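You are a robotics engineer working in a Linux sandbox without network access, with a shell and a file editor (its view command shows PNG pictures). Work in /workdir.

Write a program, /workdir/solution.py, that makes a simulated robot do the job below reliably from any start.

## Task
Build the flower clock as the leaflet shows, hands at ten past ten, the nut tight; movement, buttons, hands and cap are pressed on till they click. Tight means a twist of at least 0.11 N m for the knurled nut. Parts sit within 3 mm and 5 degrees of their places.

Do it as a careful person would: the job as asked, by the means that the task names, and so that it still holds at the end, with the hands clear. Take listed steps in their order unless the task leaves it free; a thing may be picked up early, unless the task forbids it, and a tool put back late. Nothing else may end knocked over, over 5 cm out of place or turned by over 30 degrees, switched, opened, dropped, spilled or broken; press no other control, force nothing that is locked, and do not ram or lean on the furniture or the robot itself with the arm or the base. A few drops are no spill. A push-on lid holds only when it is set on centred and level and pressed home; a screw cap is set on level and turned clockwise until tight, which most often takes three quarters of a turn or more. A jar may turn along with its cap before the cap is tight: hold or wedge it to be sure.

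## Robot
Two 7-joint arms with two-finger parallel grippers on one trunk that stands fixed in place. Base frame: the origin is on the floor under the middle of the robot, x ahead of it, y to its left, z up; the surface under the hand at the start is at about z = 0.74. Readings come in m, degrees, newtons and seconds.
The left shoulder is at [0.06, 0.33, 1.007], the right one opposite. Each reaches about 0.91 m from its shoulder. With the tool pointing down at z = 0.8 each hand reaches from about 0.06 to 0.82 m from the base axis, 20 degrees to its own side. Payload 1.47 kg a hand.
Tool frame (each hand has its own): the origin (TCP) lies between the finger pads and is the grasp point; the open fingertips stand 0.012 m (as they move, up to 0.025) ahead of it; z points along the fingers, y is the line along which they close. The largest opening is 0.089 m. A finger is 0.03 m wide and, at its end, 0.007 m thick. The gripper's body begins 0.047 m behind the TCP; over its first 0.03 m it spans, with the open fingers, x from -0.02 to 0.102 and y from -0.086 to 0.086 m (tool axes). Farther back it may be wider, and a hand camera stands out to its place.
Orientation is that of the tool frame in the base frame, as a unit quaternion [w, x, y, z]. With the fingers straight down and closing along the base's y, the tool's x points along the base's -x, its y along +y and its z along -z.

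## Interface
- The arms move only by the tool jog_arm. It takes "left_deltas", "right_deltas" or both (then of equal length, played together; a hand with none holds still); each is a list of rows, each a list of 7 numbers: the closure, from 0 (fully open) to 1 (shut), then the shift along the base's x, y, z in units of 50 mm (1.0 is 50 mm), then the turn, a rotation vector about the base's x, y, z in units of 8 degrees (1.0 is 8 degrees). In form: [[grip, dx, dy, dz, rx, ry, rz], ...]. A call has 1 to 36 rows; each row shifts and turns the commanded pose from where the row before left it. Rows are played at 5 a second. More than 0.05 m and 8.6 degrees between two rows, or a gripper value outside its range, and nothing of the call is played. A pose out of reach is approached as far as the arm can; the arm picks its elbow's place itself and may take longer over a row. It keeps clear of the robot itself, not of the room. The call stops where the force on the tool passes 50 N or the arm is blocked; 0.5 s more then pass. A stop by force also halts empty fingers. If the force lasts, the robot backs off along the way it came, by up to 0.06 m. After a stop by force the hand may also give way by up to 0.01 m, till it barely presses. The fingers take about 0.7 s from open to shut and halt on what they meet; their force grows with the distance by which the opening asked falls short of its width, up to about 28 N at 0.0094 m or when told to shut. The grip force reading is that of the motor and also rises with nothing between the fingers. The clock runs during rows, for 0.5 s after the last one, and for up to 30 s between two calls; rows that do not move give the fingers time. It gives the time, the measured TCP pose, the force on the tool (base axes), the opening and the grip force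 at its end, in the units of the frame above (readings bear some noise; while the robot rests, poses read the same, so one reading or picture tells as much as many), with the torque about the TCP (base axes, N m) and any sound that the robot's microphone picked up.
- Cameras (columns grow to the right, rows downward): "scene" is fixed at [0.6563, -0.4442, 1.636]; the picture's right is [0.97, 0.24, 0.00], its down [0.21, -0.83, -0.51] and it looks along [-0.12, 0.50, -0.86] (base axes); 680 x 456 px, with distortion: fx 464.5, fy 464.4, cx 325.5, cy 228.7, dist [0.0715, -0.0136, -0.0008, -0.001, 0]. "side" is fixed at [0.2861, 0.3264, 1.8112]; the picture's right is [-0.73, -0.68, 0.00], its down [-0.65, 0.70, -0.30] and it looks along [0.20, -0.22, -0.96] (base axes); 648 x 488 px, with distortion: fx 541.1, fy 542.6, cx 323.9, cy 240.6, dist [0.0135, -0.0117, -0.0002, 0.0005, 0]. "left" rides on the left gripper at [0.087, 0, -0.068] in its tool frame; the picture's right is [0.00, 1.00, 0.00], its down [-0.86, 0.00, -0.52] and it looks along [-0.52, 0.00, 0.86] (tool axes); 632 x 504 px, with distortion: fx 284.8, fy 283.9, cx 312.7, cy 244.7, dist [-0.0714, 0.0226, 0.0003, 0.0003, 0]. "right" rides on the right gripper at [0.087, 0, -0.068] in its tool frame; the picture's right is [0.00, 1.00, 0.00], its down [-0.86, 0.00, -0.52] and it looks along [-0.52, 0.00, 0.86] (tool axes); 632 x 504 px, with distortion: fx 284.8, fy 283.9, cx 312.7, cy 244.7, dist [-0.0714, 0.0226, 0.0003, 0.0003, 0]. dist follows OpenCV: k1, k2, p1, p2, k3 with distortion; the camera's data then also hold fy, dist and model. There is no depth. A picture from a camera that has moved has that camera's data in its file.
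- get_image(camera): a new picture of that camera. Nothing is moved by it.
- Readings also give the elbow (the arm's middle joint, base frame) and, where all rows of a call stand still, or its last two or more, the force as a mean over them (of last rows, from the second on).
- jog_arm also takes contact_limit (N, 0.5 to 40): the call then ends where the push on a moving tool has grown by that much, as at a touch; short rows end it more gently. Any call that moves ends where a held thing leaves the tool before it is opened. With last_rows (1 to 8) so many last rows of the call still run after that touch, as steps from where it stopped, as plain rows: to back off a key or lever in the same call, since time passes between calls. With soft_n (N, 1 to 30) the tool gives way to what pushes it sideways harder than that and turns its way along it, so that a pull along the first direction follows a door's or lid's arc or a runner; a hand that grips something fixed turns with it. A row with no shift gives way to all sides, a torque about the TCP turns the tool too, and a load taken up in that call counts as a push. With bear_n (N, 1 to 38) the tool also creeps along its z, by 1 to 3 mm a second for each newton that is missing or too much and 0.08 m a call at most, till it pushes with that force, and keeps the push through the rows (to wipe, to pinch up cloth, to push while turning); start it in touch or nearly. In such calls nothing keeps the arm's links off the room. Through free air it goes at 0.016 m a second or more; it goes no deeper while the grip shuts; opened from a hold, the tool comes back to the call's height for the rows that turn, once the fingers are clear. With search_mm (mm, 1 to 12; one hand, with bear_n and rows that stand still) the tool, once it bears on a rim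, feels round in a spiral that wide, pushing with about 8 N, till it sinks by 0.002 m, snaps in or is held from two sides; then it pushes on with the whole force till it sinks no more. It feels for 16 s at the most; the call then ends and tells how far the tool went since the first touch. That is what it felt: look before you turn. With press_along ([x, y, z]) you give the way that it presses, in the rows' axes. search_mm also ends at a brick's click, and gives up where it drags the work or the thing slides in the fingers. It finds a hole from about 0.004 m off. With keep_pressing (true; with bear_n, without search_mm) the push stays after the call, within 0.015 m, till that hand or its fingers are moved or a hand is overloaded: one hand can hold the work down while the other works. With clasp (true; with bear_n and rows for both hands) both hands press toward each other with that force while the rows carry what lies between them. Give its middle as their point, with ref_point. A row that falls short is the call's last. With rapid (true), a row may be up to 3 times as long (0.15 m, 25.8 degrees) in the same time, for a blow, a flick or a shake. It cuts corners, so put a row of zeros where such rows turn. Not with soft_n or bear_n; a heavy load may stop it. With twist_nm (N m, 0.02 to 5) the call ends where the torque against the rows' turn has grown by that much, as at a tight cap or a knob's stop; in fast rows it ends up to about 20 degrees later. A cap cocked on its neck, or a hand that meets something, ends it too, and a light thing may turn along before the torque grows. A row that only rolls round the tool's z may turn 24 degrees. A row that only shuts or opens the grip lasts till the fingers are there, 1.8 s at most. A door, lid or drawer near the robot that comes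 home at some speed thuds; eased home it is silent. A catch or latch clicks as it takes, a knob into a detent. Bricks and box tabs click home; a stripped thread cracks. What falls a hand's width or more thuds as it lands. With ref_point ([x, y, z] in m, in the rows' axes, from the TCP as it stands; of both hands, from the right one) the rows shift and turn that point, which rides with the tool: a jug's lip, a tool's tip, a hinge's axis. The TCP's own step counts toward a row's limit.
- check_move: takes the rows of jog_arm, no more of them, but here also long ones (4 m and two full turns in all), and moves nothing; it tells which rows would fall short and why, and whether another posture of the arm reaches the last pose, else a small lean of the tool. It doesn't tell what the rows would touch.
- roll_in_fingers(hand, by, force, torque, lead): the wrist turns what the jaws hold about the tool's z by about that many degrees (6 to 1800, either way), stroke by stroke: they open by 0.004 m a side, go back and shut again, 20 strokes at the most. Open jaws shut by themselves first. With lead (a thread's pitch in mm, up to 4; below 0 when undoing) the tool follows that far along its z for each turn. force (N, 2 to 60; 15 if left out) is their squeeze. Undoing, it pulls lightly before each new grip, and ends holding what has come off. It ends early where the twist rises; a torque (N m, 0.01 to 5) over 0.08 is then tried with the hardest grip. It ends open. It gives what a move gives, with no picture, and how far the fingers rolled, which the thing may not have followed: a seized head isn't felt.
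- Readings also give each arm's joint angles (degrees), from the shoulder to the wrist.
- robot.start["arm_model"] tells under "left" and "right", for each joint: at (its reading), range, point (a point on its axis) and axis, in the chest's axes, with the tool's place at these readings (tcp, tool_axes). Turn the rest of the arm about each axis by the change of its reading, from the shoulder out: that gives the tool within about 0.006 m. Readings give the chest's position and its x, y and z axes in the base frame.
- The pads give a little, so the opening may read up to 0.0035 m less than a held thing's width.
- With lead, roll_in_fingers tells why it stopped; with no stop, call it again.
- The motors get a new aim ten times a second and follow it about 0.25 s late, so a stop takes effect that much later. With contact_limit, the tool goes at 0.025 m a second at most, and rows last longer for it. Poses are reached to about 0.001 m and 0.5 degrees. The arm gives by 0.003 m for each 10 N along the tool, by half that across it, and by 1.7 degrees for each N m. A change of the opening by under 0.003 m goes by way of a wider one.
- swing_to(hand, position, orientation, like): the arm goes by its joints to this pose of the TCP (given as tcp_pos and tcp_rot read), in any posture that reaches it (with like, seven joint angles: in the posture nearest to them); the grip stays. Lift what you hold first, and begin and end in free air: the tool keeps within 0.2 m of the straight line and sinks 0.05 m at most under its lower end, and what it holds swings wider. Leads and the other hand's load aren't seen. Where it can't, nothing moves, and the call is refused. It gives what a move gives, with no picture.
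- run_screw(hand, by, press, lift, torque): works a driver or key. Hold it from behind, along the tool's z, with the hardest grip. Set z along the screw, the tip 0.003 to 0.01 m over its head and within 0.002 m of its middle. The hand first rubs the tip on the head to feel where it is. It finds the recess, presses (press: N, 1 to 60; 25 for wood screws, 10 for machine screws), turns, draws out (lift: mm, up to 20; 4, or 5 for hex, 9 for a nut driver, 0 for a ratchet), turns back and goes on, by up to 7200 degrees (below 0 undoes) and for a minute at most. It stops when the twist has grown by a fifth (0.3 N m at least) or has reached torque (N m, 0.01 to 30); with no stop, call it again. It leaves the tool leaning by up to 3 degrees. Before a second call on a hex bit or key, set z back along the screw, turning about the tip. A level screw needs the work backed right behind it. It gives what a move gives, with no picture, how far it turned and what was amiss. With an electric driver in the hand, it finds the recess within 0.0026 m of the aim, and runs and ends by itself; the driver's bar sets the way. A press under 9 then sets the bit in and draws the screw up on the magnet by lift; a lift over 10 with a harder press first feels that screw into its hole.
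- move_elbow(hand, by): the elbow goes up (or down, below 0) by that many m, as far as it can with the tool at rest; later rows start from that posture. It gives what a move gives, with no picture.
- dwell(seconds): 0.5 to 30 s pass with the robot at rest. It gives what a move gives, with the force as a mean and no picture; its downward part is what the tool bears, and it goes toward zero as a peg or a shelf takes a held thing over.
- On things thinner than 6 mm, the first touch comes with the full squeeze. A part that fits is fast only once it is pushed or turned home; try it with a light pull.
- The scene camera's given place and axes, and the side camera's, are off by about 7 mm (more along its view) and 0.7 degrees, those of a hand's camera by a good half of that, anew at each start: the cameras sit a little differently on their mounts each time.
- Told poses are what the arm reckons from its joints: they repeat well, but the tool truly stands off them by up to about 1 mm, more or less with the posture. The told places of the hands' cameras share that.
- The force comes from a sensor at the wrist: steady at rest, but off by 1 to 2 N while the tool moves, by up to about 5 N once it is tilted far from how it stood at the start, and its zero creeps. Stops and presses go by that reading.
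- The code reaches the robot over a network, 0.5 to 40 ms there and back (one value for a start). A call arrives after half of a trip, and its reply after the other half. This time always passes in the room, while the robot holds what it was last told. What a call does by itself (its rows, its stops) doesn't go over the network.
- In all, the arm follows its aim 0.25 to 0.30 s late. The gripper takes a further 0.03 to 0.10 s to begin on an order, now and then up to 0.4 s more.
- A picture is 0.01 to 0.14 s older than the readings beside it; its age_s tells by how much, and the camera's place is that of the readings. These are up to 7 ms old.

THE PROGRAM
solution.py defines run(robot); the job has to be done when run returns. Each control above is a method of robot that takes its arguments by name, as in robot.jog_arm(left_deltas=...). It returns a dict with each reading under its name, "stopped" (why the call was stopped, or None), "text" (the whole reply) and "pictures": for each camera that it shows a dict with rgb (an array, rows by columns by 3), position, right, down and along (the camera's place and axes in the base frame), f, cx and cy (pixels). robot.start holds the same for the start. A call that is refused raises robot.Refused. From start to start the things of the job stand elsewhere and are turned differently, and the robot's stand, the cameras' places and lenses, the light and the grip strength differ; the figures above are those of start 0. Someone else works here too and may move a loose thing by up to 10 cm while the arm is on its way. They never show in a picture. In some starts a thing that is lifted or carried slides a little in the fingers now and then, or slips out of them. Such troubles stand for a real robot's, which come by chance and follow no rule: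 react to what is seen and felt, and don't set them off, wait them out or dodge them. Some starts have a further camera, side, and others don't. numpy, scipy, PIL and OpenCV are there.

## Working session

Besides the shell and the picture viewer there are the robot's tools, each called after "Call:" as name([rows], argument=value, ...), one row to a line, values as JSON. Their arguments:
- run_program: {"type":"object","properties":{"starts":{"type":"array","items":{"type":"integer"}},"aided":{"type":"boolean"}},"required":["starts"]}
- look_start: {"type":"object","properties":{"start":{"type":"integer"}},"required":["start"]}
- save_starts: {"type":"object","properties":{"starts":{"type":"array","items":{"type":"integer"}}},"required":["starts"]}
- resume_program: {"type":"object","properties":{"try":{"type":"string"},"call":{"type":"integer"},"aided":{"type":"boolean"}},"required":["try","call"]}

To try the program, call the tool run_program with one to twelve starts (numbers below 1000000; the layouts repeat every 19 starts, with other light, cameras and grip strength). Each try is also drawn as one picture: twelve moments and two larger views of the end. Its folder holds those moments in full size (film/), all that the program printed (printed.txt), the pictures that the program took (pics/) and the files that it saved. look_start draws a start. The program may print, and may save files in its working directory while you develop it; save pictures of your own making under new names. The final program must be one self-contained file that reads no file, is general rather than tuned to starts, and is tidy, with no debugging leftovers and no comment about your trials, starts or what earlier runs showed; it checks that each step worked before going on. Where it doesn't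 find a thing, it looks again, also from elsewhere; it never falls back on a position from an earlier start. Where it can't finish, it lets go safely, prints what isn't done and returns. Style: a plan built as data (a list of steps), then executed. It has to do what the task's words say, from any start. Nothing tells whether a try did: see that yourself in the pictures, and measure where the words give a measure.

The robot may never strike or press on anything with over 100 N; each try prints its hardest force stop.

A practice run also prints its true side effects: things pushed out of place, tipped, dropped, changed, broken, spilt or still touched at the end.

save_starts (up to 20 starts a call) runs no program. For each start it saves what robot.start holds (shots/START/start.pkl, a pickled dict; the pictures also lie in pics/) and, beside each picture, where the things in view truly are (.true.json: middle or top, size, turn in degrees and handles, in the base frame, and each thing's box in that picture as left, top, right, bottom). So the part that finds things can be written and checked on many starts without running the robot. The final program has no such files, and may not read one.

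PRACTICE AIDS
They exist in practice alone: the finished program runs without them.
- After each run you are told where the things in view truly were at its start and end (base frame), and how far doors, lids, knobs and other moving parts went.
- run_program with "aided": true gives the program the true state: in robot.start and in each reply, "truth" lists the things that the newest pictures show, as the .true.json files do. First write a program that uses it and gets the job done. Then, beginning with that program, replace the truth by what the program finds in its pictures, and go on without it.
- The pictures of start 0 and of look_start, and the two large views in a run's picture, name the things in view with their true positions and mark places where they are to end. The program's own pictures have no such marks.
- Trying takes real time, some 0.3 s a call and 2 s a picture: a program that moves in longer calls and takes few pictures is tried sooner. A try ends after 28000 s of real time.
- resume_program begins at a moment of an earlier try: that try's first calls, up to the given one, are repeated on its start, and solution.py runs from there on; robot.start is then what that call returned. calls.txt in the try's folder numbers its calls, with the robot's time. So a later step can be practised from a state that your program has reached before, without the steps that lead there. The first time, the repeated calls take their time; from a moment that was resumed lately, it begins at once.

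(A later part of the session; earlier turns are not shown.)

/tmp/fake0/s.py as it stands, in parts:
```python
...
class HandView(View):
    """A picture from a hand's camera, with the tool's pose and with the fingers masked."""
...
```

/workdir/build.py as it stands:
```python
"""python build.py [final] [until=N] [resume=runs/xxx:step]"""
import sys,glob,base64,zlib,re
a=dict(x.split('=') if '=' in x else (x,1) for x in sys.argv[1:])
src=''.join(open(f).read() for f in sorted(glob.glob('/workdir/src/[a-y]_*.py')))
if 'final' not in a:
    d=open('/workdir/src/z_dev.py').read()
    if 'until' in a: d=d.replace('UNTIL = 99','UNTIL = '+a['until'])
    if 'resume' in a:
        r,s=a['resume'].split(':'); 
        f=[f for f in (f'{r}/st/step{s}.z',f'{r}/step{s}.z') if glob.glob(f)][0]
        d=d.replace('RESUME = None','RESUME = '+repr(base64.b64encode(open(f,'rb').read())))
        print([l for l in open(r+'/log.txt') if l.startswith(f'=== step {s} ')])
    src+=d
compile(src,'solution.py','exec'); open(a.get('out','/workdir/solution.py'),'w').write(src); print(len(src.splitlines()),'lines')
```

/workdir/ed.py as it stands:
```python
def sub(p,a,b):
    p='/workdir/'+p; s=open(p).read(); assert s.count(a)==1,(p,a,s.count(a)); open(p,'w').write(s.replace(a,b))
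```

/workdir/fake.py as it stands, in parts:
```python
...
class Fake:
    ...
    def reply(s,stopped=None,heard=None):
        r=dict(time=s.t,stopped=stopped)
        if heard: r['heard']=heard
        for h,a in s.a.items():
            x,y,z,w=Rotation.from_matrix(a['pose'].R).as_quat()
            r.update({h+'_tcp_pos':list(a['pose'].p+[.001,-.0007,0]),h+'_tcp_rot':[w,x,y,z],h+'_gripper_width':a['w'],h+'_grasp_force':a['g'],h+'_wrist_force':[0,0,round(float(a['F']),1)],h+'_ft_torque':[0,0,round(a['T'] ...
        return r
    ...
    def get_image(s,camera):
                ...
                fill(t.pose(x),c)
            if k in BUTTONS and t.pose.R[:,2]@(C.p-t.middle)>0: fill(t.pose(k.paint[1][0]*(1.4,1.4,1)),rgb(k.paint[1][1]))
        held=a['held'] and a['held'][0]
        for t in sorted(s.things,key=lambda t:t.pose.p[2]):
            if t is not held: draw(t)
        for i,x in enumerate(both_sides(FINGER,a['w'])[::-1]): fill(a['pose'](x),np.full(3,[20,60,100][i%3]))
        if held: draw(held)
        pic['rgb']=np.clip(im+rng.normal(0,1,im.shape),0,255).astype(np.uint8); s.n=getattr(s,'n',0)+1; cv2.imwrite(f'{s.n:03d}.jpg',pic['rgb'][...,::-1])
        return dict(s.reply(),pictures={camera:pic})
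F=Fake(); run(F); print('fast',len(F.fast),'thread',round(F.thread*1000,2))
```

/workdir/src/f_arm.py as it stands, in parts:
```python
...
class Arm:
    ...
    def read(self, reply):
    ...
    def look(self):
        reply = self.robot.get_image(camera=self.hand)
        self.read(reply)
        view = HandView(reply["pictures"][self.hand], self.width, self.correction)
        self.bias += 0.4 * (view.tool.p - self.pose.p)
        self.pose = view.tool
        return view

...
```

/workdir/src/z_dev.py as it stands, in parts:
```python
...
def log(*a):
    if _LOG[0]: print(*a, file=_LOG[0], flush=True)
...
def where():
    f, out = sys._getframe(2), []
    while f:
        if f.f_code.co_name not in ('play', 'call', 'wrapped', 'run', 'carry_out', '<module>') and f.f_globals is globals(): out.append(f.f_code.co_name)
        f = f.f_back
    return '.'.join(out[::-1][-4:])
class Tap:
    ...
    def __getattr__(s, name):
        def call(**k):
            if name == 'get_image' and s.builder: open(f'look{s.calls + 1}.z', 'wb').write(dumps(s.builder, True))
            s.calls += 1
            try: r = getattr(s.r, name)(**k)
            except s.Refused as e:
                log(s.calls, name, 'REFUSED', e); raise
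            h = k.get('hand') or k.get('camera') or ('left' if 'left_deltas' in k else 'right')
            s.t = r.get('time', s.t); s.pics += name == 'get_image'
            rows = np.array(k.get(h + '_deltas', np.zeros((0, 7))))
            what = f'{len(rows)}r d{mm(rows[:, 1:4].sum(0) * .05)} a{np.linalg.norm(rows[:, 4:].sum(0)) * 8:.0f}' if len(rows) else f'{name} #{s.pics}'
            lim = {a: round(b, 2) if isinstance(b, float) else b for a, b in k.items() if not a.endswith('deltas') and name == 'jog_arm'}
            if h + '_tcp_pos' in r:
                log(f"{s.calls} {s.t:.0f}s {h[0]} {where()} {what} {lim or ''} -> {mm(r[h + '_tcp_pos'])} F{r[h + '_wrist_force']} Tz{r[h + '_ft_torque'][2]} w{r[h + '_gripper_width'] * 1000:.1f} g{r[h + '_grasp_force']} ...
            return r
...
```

```bash
cd /workdir; python - <<'E'
from ed import sub
sub('src/f_arm.py',"""        reply = self.robot.get_image(camera=self.hand)
        self.read(reply)
        view = HandView(reply["pictures"][self.hand], self.width, self.correction)
""","""        view = HandView(self.robot.get_image(camera=self.hand)["pictures"][self.hand], self.width, self.correction)
""")
sub('src/z_dev.py',"            if h + '_tcp_pos' in r:\n","            if name == 'get_image': log(s.calls, h[0], where(), what)\n            else:\n")
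sub('fake.py',"return dict(s.reply(),pictures={camera:pic})","return dict(pictures={camera:pic})")
E
cat runs/015_start0/log.txt | head -8 | cut -c1-200; ls runs/015_start0 runs/015_start0/pics; python build.py until=3
```

```text
1 2s l survey.swing_home 8r d(-229.1 142.4 2.8) a27  -> (339.8 469.9 1000.4) F[-0.1, -0.1, 0.0] Tz0.01 w88.8 g0.1 q7 -133  
2 3s l survey.swing_home swing_to #0  -> (339.9 470.2 1000.0) F[-0.3, 0.0, 0.1] Tz0.0 w88.8 g0.1 q7 -122  
3 7s r survey.swing_home 11r d(-37.4 -362.9 -77.2) a62  -> (340.6 -469.4 1000.3) F[0.1, -0.4, 0.1] Tz0.0 w88.8 g0.0 q7 -124  
4 9s r survey.swing_home swing_to #0  -> (340.0 -470.1 1000.6) F[-0.3, -0.3, 0.0] Tz0.0 w88.8 g0.0 q7 -121  
5 11s l survey.look_from.go.travel 6r d(60.1 -70.2 0.0) a40  -> (400.0 400.1 1000.0) F[-0.1, -0.2, 0.0] Tz0.0 w88.8 g0.0 q7 -149  
Traceback (most recent call last):
  File "solution.py", line 1718, in run
    try: _run(tap)
runs/015_start0:
calls.txt
film
film.png
log.txt
look6.z
pics
printed.txt
solution.py

runs/015_start0/pics:
000_left.json
000_left.png
000_right.json
000_right.png
000_scene.json
000_scene.png
000_side.json
000_side.png
007_left.json
007_left.png
1720 lines
```

Call:
run_program(starts=[0])

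```text
start 0: the program ran to its end; ended at 142 s after 112 calls; force stops 0; side effects: none; picture: runs/016_start0/film.png
truly, at the start (base frame, m): rubber washer middle [0.432, 0.265, 0.758], turned -90.0 degrees; brass washer middle [0.492, 0.265, 0.758], turned -90.0 degrees; clock dial middle [0.552, 0.42, 0.774], turned -55.0 degrees; clock movement middle [0.658, -0.259, 0.774], turned -93.0 degrees; knurled nut middle [0.552, 0.265, 0.753], turned -90.0 degrees; purple flower button middle [0.674, -0.039, 0.754], turned -77.0 degrees; yellow flower button middle [0.667, -0.097, 0.754], turned 104.0 degrees; pink flower button middle [0.394, 0.033, 0.754], turned -69.0 degrees; blue flower button middle [0.567, -0.044, 0.754], turned -13.0 degrees; purple flower button middle [0.46, -0.256, 0.754], turned 133.0 degrees; yellow flower button middle [0.531, -0.297, 0.754], turned 160.0 degrees; pink flower button middle [0.401, -0.023, 0.754], turned 151.0 degrees; blue flower button middle [0.623, -0.069, 0.754], turned -20.0 degrees; purple flower button middle [0.401, -0.199, 0.754], turned -38.0 degrees; yellow flower button middle [0.485, -0.186, 0.754], turned 83.0 degrees; pink flower button middle [0.576, -0.222, 0.754], turned -10.0 degrees
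truly, at the end (base frame, m): rubber washer middle [0.542, 0.12, 0.774], turned -90.0 degrees; brass washer middle [0.492, 0.265, 0.758], turned -90.0 degrees; clock dial middle [0.541, 0.12, 0.777], turned -90.0 degrees; clock movement middle [0.548, 0.12, 0.782], turned -89.0 degrees; knurled nut middle [0.552, 0.265, 0.753], turned -90.0 degrees; purple flower button middle [0.674, -0.039, 0.754], turned -77.0 degrees; yellow flower button middle [0.667, -0.097, 0.754], turned 104.0 degrees; pink flower button middle [0.394, 0.033, 0.754], turned -69.0 degrees; blue flower button middle [0.567, -0.044, 0.754], turned -13.0 degrees; purple flower button middle [0.46, -0.256, 0.754], turned 133.0 degrees; yellow flower button middle [0.531, -0.297, 0.754], turned 160.0 degrees; pink flower button middle [0.401, -0.023, 0.754], turned 151.0 degrees; blue flower button middle [0.623, -0.069, 0.754], turned -20.0 degrees; purple flower button middle [0.401, -0.199, 0.754], turned -38.0 degrees; yellow flower button middle [0.485, -0.186, 0.754], turned 83.0 degrees; pink flower button middle [0.576, -0.222, 0.754], turned -10.0 degrees
Not done: brass washer, nut, purple button at 12, yellow button at 1, pink button at 2, blue button at 3, purple button at 4, yellow button at 5, pink button at 6, blue button at 7, purple button at 8, yellow button at 9, pink button at 10, blue button at 11, hour hand, minute hand, cap
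sim 142s real 289s cpu 12s calls 112 pics 39 0:40 1:22 2:39
```

```bash
cd /workdir; cut -c1-185 runs/016_start0/log.txt | sed -n '14,200p' | sed 's/_co\.//' | head -150
```

```text
14 22s r survey.look_from.go.travel 9r d(-20.4 280.5 0.9) a25  -> (640.9 1.0 1000.4) F[-0.2, -0.3, 0.1] Tz0.0 w88.8 g0.0 q7 -161  
15 r survey.look_from.look get_image #5
16 24s r survey.look_from.go.travel 8r d(-239.7 49.3 -0.4) a0  -> (401.6 49.9 999.2) F[-0.4, 0.0, -0.3] Tz0.0 w88.8 g0.0 q7 -140  
17 r survey.look_from.look get_image #6
   locate_board 1.1s: (552.1 114.9 752.7) y-0.6 t0.0 [sup 0.69 n1436 b-0.02]
18 28s r calibrate.look_from.go.travel 6r d(140.9 65.6 -125.8) a15  -> (542.2 115.0 873.9) F[-0.2, -0.2, 0.1] Tz-0.01 w88.8 g0.0 q7 -140  
19 r survey.calibrate.look_from.look get_image #7
   calibrate 0.6s: case (541.4 119.6 749.4) y-0.3 t0.0 s0.89 corr (5.7 -1.4 3.5) [-0.05 -0.06 -0.31]
20 32s r look_from.use.go.travel 17r d(-200.9 -584.7 125.9) a35  -> (340.7 -469.3 1000.6) F[-0.2, 0.0, 0.0] Tz-0.01 w88.8 g0.0 q7 -170  
21 35s l calibrate.look_from.go.travel 8r d(220.7 -52.9 -126.3) a35  -> (559.3 416.8 873.3) F[0.0, 0.0, 0.0] Tz-0.01 w88.8 g0.1 q7 -148  
22 l survey.calibrate.look_from.look get_image #8
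   calibrate 0.6s: dial (553.9 419.8 779.8) y34.9 t0.0 s1.00 corr (3.1 -3.5 -4.3) [0.16 0.13 0.51]
   locate_board 1.1s: (552.6 119.7 749.2) y-0.3 t0.0 [sup 0.80 n1541 b0.01]
   survey 7.5s: board (552.6 119.7 749.2) y-0.3 t0.0 leaflet (751.2 26.8 740.2) y-3.3 t0.0 clock (541.4 119.6 749.4) y-0.3 t0.0
      dial (553.9 419.8 779.8) y34.9 t0.0 s1.00
      movement (650.4 -260.6 749.2) y-2.9 t0.0 s0.94
      cap (361.8 144.1 740.2) y0.0 t0.0 s1.00
      blue button (389.7 100.5 745.3) y167.6 t32.0 s0.90
      rubber washer (433.2 264.7 757.2) y0.0 t0.0 s0.88
      nut (600.4 600.3 740.2) y-0.0 t0.0 s0.50
      rubber washer (835.9 601.9 740.2) y-0.0 t0.0 s0.61
      blue button (622.4 -70.2 749.3) y0.0 t0.0 s1.00
      pink button (400.7 -22.8 749.3) y-0.0 t0.0 s0.95
      purple button (458.3 -256.7 749.2) y0.0 t0.0 s0.66
      purple button (400.2 -199.3 749.2) y-0.0 t0.0 s0.65
      minute hand (671.9 -152.6 749.2) y-90.0 t0.0 s0.64
      pink button (574.7 -222.6 749.2) y0.0 t0.0 s1.00
      hour hand (611.0 -155.2 757.2) y-90.3 t0.0 s0.95
      yellow button (666.2 -97.6 749.3) y0.0 t0.0 s0.93
      minute hand (663.2 -155.5 757.2) y-90.5 t0.0 s0.93
      yellow button (529.2 -297.3 749.2) y0.0 t0.0 s0.85
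      purple button (673.4 -39.5 749.3) y0.0 t0.0 s0.68
      blue button (565.8 -44.3 749.2) y0.0 t0.0 s1.00
      nut (551.9 265.3 749.2) y0.0 t0.0 s0.97
      brass washer (491.9 266.5 757.2) y-0.0 t0.0 s0.89
      yellow button (482.9 -186.7 749.3) y0.0 t0.0 s0.98
      pink button (392.8 32.7 749.2) y-0.0 t0.0 s0.89
      brass washer (541.8 -317.6 740.2) y0.0 t0.0 s0.50
=== step 0 movement after call 22
   plan_grasp 0.1s: movement (650.4 -260.6 749.2) y-2.9 t0.0 s0.94: right grip (650.4 -260.6 777.8) yaw 177 lean 0 in(-0.0 0.0 28.5) ground False play 0.006
23 42s l take.use.go.travel 8r d(-220.8 54.0 126.6) a35  -> (338.3 470.9 999.6) F[-0.1, -0.1, 0.1] Tz0.0 w88.8 g0.0 q7 -126  
24 46s r take.go.travel 18r d(311.0 208.9 -157.7) a133  -> (651.7 -260.1 841.7) F[-0.3, 0.0, 0.2] Tz0.0 w68.0 g0.1 q7 -16  
25 r take.inspect.look get_image #9
   inspect 0.7s: movement (650.4 -260.6 749.2) y-2.9 t0.0 s0.94 -> movement (650.1 -258.6 749.2) y-3.1 t0.0 s0.65
   plan_grasp 0.1s: movement (650.1 -258.6 749.2) y-3.1 t0.0 s0.65: right grip (650.1 -258.6 777.8) yaw 177 lean 0 in(0.0 0.0 28.5) ground False play 0.006
26 48s r take.grasp.go.travel 2r d(-0.7 1.2 -0.5) a0  -> (650.8 -258.2 841.2) F[-0.2, 0.1, -0.2] Tz0.0 w68.0 g0.2 q7 -15  
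27 49s r take.grasp.move 4r d(0.5 -0.4 -49.8) a0  -> (651.8 -259.2 791.5) F[-0.2, -0.2, -0.3] Tz-0.01 w68.0 g0.1 q7 -17  
28 52s r take.grasp.feel 9r d(-0.5 0.6 -14.1) a0 {'contact_limit': 2.0} -> (650.8 -257.9 777.3) F[-0.2, 0.2, 0.1] Tz0.0 w68.0 g0.0 q7 -17  
29 53s r take.grasp.close_on 1r d(0.0 0.0 0.0) a0  -> (650.8 -257.9 777.5) F[-0.4, 0.0, 0.2] Tz0.0 w56.5 g28.3 q7 -17  
30 57s r guide.go.travel 17r d(-108.3 377.5 67.8) a3  -> (541.9 119.3 845.0) F[-0.2, -0.2, -0.5] Tz-0.01 w56.5 g27.8 q7 23  
31 r guide.line_up.look get_image #10
   see_load 0.0s: (1.4 -0.0 27.4) y0.7 t179.4 world (542.2 119.8 817.8) y-1.1 t1.1 [sup 0.82 n533 b-0.10]
   see_clock 0.0s: True (541.2 120.3 749.3) y-0.2 t0.2 [sup 0.79 n861 b0.20]
32 58s r guide.line_up.move 2r d(-1.2 0.8 -0.0) a1  -> (540.6 119.9 844.6) F[-0.1, -0.5, -0.8] Tz0.0 w56.5 g27.6 q7 23  
33 r guide.line_up.look get_image #11
   see_load 0.0s: (1.4 -0.0 27.5) y0.7 t179.3 world (541.0 119.7 818.2) y-0.2 t0.2 [sup 0.83 n536 b-0.13]
   see_clock 0.0s: True (541.0 120.2 749.9) y-0.1 t0.2 [sup 0.80 n861 b0.20]
   gap 0.0s: 59.3 off (0.0 -0.5 59.3)
34 62s r guide.feel 15r d(0.0 0.0 -52.4) a0 {'contact_limit': 2.0} -> (541.0 120.0 793.6) F[-0.1, -0.1, -0.3] Tz0.0 w56.5 g27.7 q7 22  
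35 r guide.line_up.look get_image #12
   see_load 0.0s: (1.7 -0.0 27.1) y0.7 t179.3 world (541.8 119.9 767.0) y-0.1 t0.1 [sup 0.82 n536 b-0.02]
   see_clock 0.0s: True (541.2 120.1 749.8) y-0.2 t0.2 [sup 0.76 n889 b0.18]
36 63s r guide.line_up.move 2r d(-0.5 0.1 0.0) a0  -> (541.0 120.0 793.4) F[-0.2, -0.1, -0.5] Tz0.0 w56.5 g27.3 q7 22  
37 r guide.line_up.look get_image #13
   see_load 0.0s: (1.7 -0.0 27.1) y0.7 t179.3 world (541.7 119.9 766.8) y-0.0 t0.2 [sup 0.83 n536 b-0.01]
   see_clock 0.0s: True (541.2 120.1 749.8) y-0.2 t0.2 [sup 0.76 n886 b0.19]
38 64s r guide.line_up.move 2r d(-0.5 0.2 0.0) a0  -> (539.9 119.6 793.2) F[-0.4, -0.2, -0.6] Tz0.0 w56.5 g27.7 q7 22  
39 r guide.line_up.look get_image #14
   see_load 0.0s: (1.7 -0.1 27.1) y0.7 t179.3 world (540.3 119.6 766.7) y-0.1 t0.1 [sup 0.82 n538 b0.03]
   see_clock 0.0s: True (540.9 120.0 749.9) y-0.2 t0.2 [sup 0.76 n884 b0.18]
40 65s r guide.line_up.move 2r d(0.6 0.4 0.0) a0  -> (540.7 121.0 793.0) F[-0.1, -0.1, -0.5] Tz0.0 w56.5 g28.0 q7 22  
41 r guide.line_up.look get_image #15
   see_load 0.2s: (1.7 -0.0 27.1) y0.7 t179.3 world (541.4 120.6 766.1) y-0.1 t0.2 [sup 0.79 n536 b-0.01]
   see_clock 0.0s: True (541.2 119.7 749.5) y-0.2 t0.2 [sup 0.75 n881 b0.18]
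   gap 0.0s: 7.6 off (0.2 0.9 7.6)
42 67s r guide.feel 7r d(0.0 0.0 -11.6) a0 {'contact_limit': 3} -> (541.0 120.5 788.7) F[-0.1, -0.2, -0.3] Tz-0.01 w56.5 g28.1 q7 21 stopped in row 5 (right hand): the force on the 
   gap 0.0s: 3.5 off (0.5 0.6 3.5)
43 68s r guide.shift 2r d(0.0 0.0 3.0) a0  -> (540.9 120.7 791.8) F[-0.2, -0.3, -0.5] Tz0.0 w56.5 g27.4 q7 21  
44 r guide.line_up.look get_image #16
   see_load 0.0s: (1.6 -0.1 27.1) y0.8 t179.3 world (541.6 120.6 765.2) y-0.1 t0.1 [sup 0.85 n536 b0.01]
   see_clock 0.0s: True (541.3 120.3 749.7) y-0.3 t0.2 [sup 0.76 n862 b0.18]
45 69s r guide.line_up.move 2r d(-0.4 -0.3 0.0) a0  -> (539.8 120.5 792.3) F[-0.2, -0.1, -0.5] Tz0.0 w56.5 g27.8 q7 21  
46 r guide.line_up.look get_image #17
   see_load 0.0s: (1.6 -0.0 27.1) y0.6 t179.2 world (540.6 120.4 765.6) y-0.0 t0.2 [sup 0.80 n537 b-0.04]
   see_clock 0.0s: True (541.4 120.4 749.7) y-0.3 t0.2 [sup 0.77 n885 b0.17]
47 70s r guide.line_up.move 2r d(0.8 -0.1 -0.0) a0  -> (540.9 120.7 792.0) F[-0.2, 0.1, -0.6] Tz0.0 w56.5 g27.4 q7 21  
48 r guide.line_up.look get_image #18
   see_load 0.2s: (1.6 -0.0 27.1) y0.7 t179.3 world (541.3 120.4 765.4) y-0.1 t0.2 [sup 0.80 n535 b-0.01]
   see_clock 0.0s: True (541.2 120.1 749.9) y-0.3 t0.3 [sup 0.74 n882 b0.18]
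49 71s r guide.line_up.move 2r d(-0.1 -0.4 0.0) a0  -> (541.0 119.3 791.4) F[-0.3, -0.4, -0.7] Tz0.0 w56.5 g27.4 q7 21  
50 r guide.line_up.look get_image #19
   see_load 0.0s: (1.6 -0.1 27.1) y0.7 t179.2 world (541.7 119.2 765.0) y-0.1 t0.2 [sup 0.84 n536 b-0.02]
   see_clock 0.0s: True (541.3 120.1 749.8) y-0.3 t0.2 [sup 0.76 n837 b0.20]
   gap 0.0s: 6.2 off (0.4 -0.9 6.2)
51 73s r guide.feel 7r d(0.0 0.0 -10.2) a0 {'contact_limit': 3} -> (540.8 119.8 786.7) F[-0.2, -0.3, -2.3] Tz0.01 w56.5 g28.0 q7 21 stopped in row 4 (right hand): the force on the t
   gap 0.0s: 1.3 off (0.1 -0.4 1.3)
52 74s r release.open_to 1r d(0.0 0.0 0.0) a0  -> (540.8 119.8 788.6) F[-0.1, -0.1, 0.0] Tz0.0 w63.2 g0.1 q7 21  
53 75s r confirm.go.travel 5r d(0.0 0.0 53.0) a0  -> (541.2 119.7 841.4) F[-0.2, -0.2, 0.0] Tz0.0 w63.2 g0.0 q7 23  
54 r confirm.look get_image #20
   see_clock 0.0s: True (541.7 120.1 749.7) y0.2 t0.2 [sup 0.85 n894 b0.20]
   seen_at 0.0s: movement (541.9 120.1 759.0) y0.4 t0.2 s0.82 miss (0.2 -0.0 0.2) y0.1 t0.0 [sup 0.82 n335 b0.04]
=== step 1 rubber washer after call 54
   plan_grasp 0.1s: rubber washer (433.2 264.7 757.2) y0.0 t0.0 s0.88: right grip (433.2 264.7 780.0) yaw -180 lean 0 in(0.0 0.0 22.8) ground False play 0.006
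55 78s r take.go.travel 8r d(-106.8 144.9 2.7) a24  -> (433.4 264.7 844.5) F[-0.1, -0.1, 0.3] Tz0.01 w38.0 g0.2 q7 47  
56 r take.inspect.look get_image #21
   inspect 0.2s: rubber washer (433.2 264.7 757.2) y0.0 t0.0 s0.88 -> rubber washer (431.2 265.2 757.2) y-0.0 t0.0 s0.74
   plan_grasp 0.1s: rubber washer (431.2 265.2 757.2) y-0.0 t0.0 s0.74: right grip (431.2 265.2 780.0) yaw 180 lean 0 in(0.0 0.0 22.8) ground False play 0.006
57 80s r take.grasp.go.travel 4r d(-1.1 0.5 -3.3) a24  -> (432.9 265.3 841.0) F[-0.2, -0.1, -0.2] Tz0.0 w38.0 g0.1 q7 44  
58 81s r take.grasp.move 4r d(-0.5 -0.1 -47.6) a0  -> (432.0 265.5 793.4) F[-0.1, 0.0, -0.1] Tz0.01 w38.0 g0.1 q7 43  
59 83s r take.grasp.feel 8r d(0.4 -0.3 -14.0) a0 {'contact_limit': 2.0} -> (432.2 265.4 779.4) F[-0.2, -0.2, 0.0] Tz0.0 w38.0 g0.1 q7 42  
60 84s r take.grasp.close_on 1r d(0.0 0.0 0.0) a0  -> (432.2 265.5 779.5) F[0.0, -0.1, 0.2] Tz0.0 w26.0 g4.2 q7 42  
61 87s r guide.go.travel 11r d(110.6 -145.6 61.9) a0  -> (543.0 119.8 841.7) F[-0.1, 0.1, -0.4] Tz0.01 w26.0 g3.8 q7 23  
62 r guide.line_up.look get_image #22
   see_load 0.0s: (-0.5 -0.1 22.8) y-0.0 t179.7 world (541.4 119.9 819.6) y0.1 t0.4 [sup 0.85 n116 b-0.12]
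   see_clock 0.0s: True (541.8 120.3 749.9) y0.3 t0.3 [sup 0.81 n1148 b0.16]
   gap 0.0s: 46.7 off (-0.3 -0.2 46.7)
63 89s r guide.feel 9r d(0.0 0.0 -29.0) a0 {'contact_limit': 2.0} -> (542.9 119.9 812.4) F[-0.2, 0.2, 0.0] Tz0.0 w26.0 g3.7 q7 22  
64 r guide.line_up.look get_image #23
   see_load 0.0s: (-0.5 -0.1 22.8) y-0.0 t179.6 world (541.2 120.4 790.1) y0.1 t0.6 [sup 0.89 n116 b-0.16]
   see_clock 0.0s: True (541.7 120.1 749.7) y0.2 t0.2 [sup 0.78 n1169 b0.16]
65 90s r guide.line_up.move 2r d(0.5 -0.4 0.0) a0  -> (544.2 119.1 812.6) F[-0.3, -0.1, 0.1] Tz0.01 w26.0 g4.2 q7 22  
66 r guide.line_up.look get_image #24
   see_load 0.0s: (-0.4 -0.1 22.8) y-0.0 t179.6 world (542.4 119.5 790.6) y0.1 t0.7 [sup 0.88 n116 b-0.12]
   see_clock 0.0s: True (541.7 120.0 749.9) y0.2 t0.2 [sup 0.78 n1172 b0.18]
67 92s r guide.line_up.move 2r d(-0.8 0.4 0.0) a0  -> (542.8 119.9 812.5) F[-0.1, 0.0, -0.2] Tz0.0 w26.0 g3.8 q7 22  
68 r guide.line_up.look get_image #25
   see_load 0.0s: (-0.5 -0.1 22.9) y-0.0 t179.5 world (541.2 120.0 790.3) y0.1 t0.7 [sup 0.85 n116 b-0.17]
   see_clock 0.0s: True (541.7 119.8 749.7) y0.2 t0.2 [sup 0.79 n1166 b0.16]
69 92s r guide.line_up.move 2r d(0.6 -0.3 0.0) a0  -> (542.8 119.9 812.5) F[-0.1, 0.1, -0.2] Tz0.0 w26.0 g4.5 q7 22  
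70 r guide.line_up.look get_image #26
   see_load 0.0s: (-0.6 -0.1 22.9) y-0.0 t179.5 world (541.1 120.1 790.2) y0.1 t0.7 [sup 0.89 n116 b-0.18]
   see_clock 0.0s: True (541.7 119.9 749.7) y0.2 t0.2 [sup 0.79 n1169 b0.16]
   gap 0.0s: 17.3 off (-0.6 0.4 17.3)
71 95s r guide.feel 11r d(0.0 0.0 -19.2) a0 {'contact_limit': 2.0} -> (543.3 119.8 798.5) F[-0.1, 0.0, 0.7] Tz0.0 w26.0 g3.8 q7 22 stopped in row 10 (right hand): the force on the t
   gap 0.0s: 3.3 off (-0.2 0.2 3.3)
72 96s r release.open_to 1r d(0.0 0.0 0.0) a0  -> (543.3 119.8 798.4) F[-0.2, -0.1, 0.2] Tz0.0 w32.8 g0.1 q7 22  
73 98s r confirm.go.travel 5r d(0.0 0.0 42.8) a0  -> (543.3 120.0 841.0) F[-0.3, -0.2, -0.2] Tz0.0 w32.8 g0.0 q7 23  
74 r confirm.look get_image #27
   see_clock 0.0s: True (541.9 120.0 749.7) y0.2 t0.2 [sup 0.82 n1147 b0.16]
   seen_at 0.0s: rubber washer (542.1 120.0 773.2) y0.2 t0.2 s0.98 miss (0.2 0.1 0.3) y-0.0 t0.0 [sup 0.98 n58 b-0.33]
=== step 2 dial after call 74
   plan_grasp 0.0s: dial (553.9 419.8 779.8) y34.9 t0.0 s1.00: left grip (583.8 483.5 795.8) yaw 65 lean 0 in(70.4 -0.0 16.0) ground True play 0.0035
75 102s r take.use.go.travel 21r d(-202.0 -590.0 158.2) a130  -> (341.8 -471.0 999.0) F[-0.3, 0.1, -0.1] Tz0.0 w32.8 g0.0 q7 -107  
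76 105s l take.go.travel 9r d(244.4 13.2 -156.5) a15  -> (583.0 483.9 843.3) F[0.1, 0.0, 0.0] Tz0.01 w84.8 g0.0 q7 -108  
77 l take.inspect.look get_image #28
   inspect 0.2s: dial (553.9 419.8 779.8) y34.9 t0.0 s1.00 -> dial (553.7 420.4 779.9) y34.9 t0.0 s1.00
   plan_grasp 0.0s: dial (553.7 420.4 779.9) y34.9 t0.0 s1.00: left grip (583.6 484.1 795.9) yaw 65 lean 0 in(70.4 0.0 16.0) ground True play 0.0035
78 106s l take.grasp.go.travel 2r d(-0.9 1.0 -1.9) a0  -> (582.0 484.0 841.1) F[0.0, 0.0, -0.1] Tz0.0 w84.8 g0.1 q7 -108  
79 107s l take.grasp.move 3r d(0.4 0.8 -31.5) a0  -> (582.2 485.4 809.6) F[-0.1, -0.2, 0.1] Tz0.0 w84.8 g0.2 q7 -107  
80 110s l take.grasp.feel 11r d(0.2 -0.6 -18.9) a0 {'contact_limit': 2.0} -> (582.5 484.3 793.2) F[0.0, 0.0, 0.7] Tz0.01 w84.8 g0.1 q7 -106 stopped in row 11 (left hand): the force 
```

```bash
cd /workdir; cut -c1-165 runs/016_start0/log.txt | sed -n '165,260p' | sed 's/_co\.//' | grep -v "get_image" | cut -c1-150
```

```text
82 112s l take.grasp.close_on 1r d(0.0 0.0 0.0) a0  -> (582.9 484.5 796.3) F[-0.7, -0.1, 2.6] Tz0.01 w77.9 g28.0 q7 -106  
83 116s l guide.go.travel 14r d(18.5 -328.7 50.4) a35  -> (601.3 155.1 846.0) F[0.0, -0.2, -1.1] Tz-0.01 w77.9 g27.4 q7 -106  
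   see_load 0.0s: (70.5 0.1 16.5) y-149.9 t180.0 world (541.5 119.1 829.4) y0.0 t0.3 [sup 0.97 n738 b-0.18]
85 117s l guide.line_up.move 2r d(0.3 0.7 0.0) a0  -> (602.2 157.1 846.3) F[-0.2, -0.4, -1.0] Tz0.0 w77.9 g27.5 q7 -106  
   see_load 0.0s: (70.5 0.1 16.5) y-149.9 t179.9 world (542.3 120.9 829.7) y0.1 t0.3 [sup 0.97 n738 b-0.18]
87 118s l guide.line_up.move 2r d(-0.4 -1.0 0.0) a0  -> (601.3 155.8 845.9) F[-0.3, -0.6, -1.2] Tz-0.01 w77.9 g27.5 q7 -106  
   see_load 0.0s: (70.5 0.1 16.5) y-149.9 t180.0 world (541.3 119.7 829.3) y0.1 t0.3 [sup 0.97 n738 b-0.17]
   gap 0.0s: 47.6 off (-0.6 -0.2 47.6)
89 120s l guide.feel 8r d(0.0 0.0 -25.3) a0 {'contact_limit': 2.0} -> (601.8 155.7 821.1) F[-0.4, -0.2, -0.9] Tz0.01 w77.9 g27.2 q7 -104  
   see_load 0.0s: (70.5 0.1 16.5) y-149.9 t179.9 world (541.9 119.6 804.6) y0.1 t0.3 [sup 0.97 n738 b-0.19]
   gap 0.0s: 22.9 off (0.0 -0.2 22.9)
91 121s l guide.feel 15r d(0.0 0.0 -26.9) a0 {'contact_limit': 2.5} -> (601.6 155.8 819.9) F[0.3, 0.2, -0.3] Tz0.03 w77.9 g27.5 q7 -104 stopped in row
   gap 0.0s: 21.8 off (-0.1 -0.3 21.8)
92 122s l guide.shift 2r d(0.0 0.0 3.0) a0  -> (601.7 155.8 822.9) F[-0.1, -0.1, -0.9] Tz0.0 w77.9 g27.1 q7 -104  
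   see_load 0.0s: (70.5 0.1 16.7) y-149.9 t179.8 world (541.7 119.9 805.9) y0.1 t0.4 [sup 0.98 n740 b-0.16]
   gap 0.0s: 24.2 off (-0.1 0.1 24.2)
94 124s l guide.feel 16r d(0.0 0.0 -28.2) a0 {'contact_limit': 2.5} -> (601.8 155.7 820.3) F[-0.2, -0.3, -1.0] Tz0.0 w77.9 g27.5 q7 -104 stopped in ro
   gap 0.0s: 21.9 off (0.0 -0.3 21.9)
95 125s l guide.shift 2r d(0.0 0.0 3.0) a0  -> (601.3 155.8 823.1) F[-0.1, -0.1, -1.1] Tz0.0 w77.9 g28.1 q7 -104  
   see_load 0.0s: (70.5 0.1 16.8) y-149.9 t179.8 world (541.2 119.8 806.2) y0.1 t0.4 [sup 0.98 n741 b-0.18]
   gap 0.0s: 24.4 off (-0.6 -0.0 24.4)
97 127s l guide.feel 16r d(0.0 0.0 -28.4) a0 {'contact_limit': 2.5} -> (601.7 155.5 814.6) F[0.3, -0.1, -0.6] Tz0.0 w77.9 g27.6 q7 -104 stopped in row
   gap 0.0s: 16.1 off (-0.1 -0.5 16.1)
98 128s l guide.shift 2r d(0.0 0.0 3.0) a0  -> (601.4 155.4 817.1) F[-0.3, -0.2, -1.3] Tz0.01 w77.9 g27.3 q7 -104  
   see_load 0.0s: (70.5 0.1 16.9) y-149.9 t179.7 world (542.0 119.4 800.4) y0.1 t0.5 [sup 0.97 n741 b-0.18]
100 129s l guide.line_up.move 2r d(0.4 0.8 0.0) a0  -> (601.6 156.4 818.0) F[0.1, -0.3, -1.3] Tz0.02 w77.9 g27.9 q7 -104  
   see_load 0.0s: (70.5 0.1 16.9) y-149.9 t179.7 world (542.0 120.5 800.9) y0.1 t0.5 [sup 0.97 n741 b-0.18]
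102 130s l guide.line_up.move 2r d(0.5 -0.3 0.0) a0  -> (601.7 156.6 817.9) F[0.1, -0.1, -1.3] Tz0.01 w77.9 g27.6 q7 -104  
   see_load 0.0s: (70.5 0.1 16.9) y-149.9 t179.7 world (542.1 120.6 800.8) y0.1 t0.5 [sup 0.97 n741 b-0.16]
104 131s l guide.line_up.move 2r d(0.4 -0.4 0.0) a0  -> (603.1 156.0 817.8) F[0.0, -0.2, -0.9] Tz0.0 w77.9 g27.5 q7 -104  
   see_load 0.0s: (70.5 0.1 16.9) y-149.9 t179.7 world (543.2 119.8 801.0) y0.1 t0.5 [sup 0.97 n741 b-0.17]
   gap 0.0s: 19.2 off (1.4 -0.1 19.2)
106 134s l guide.feel 13r d(0.0 0.0 -23.2) a0 {'contact_limit': 2.5} -> (603.3 155.8 797.6) F[-0.2, -0.2, 0.4] Tz0.0 w77.9 g27.6 q7 -103 stopped in ro
   gap 0.0s: -0.8 off (1.7 -0.2 -0.8)
107 135s l release.open_to 1r d(0.0 0.0 0.0) a0  -> (603.2 155.8 797.6) F[-0.3, -0.4, 0.2] Tz0.01 w84.8 g0.1 q7 -103  
108 137s l confirm.go.travel 5r d(0.0 0.0 44.1) a0  -> (603.2 155.6 842.0) F[0.1, -0.3, 0.0] Tz0.01 w84.8 g0.1 q7 -104  
   seen_at 0.0s: dial (542.9 119.8 782.3) y0.1 t0.2 s1.00 miss (1.1 -0.1 0.6) y-0.1 t0.0 [sup 1.00 n645 b-0.08]
110 138s l withdraw.let_go.open_to 1r d(0.0 0.0 0.0) a0  -> (603.2 155.7 841.9) F[0.0, -0.3, -0.1] Tz0.01 w88.8 g0.0 q7 -104  
111 138s l withdraw.let_go.go.travel 1r d(0.0 0.0 0.0) a0  -> (603.2 155.7 841.9) F[0.0, -0.3, -0.1] Tz0.0 w88.8 g0.1 q7 -104  
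112 142s l withdraw.go.travel 13r d(-264.2 315.0 157.8) a20  -> (338.7 470.4 999.9) F[-0.1, -0.2, 0.0] Tz0.01 w88.8 g0.0 q7 -118  
```

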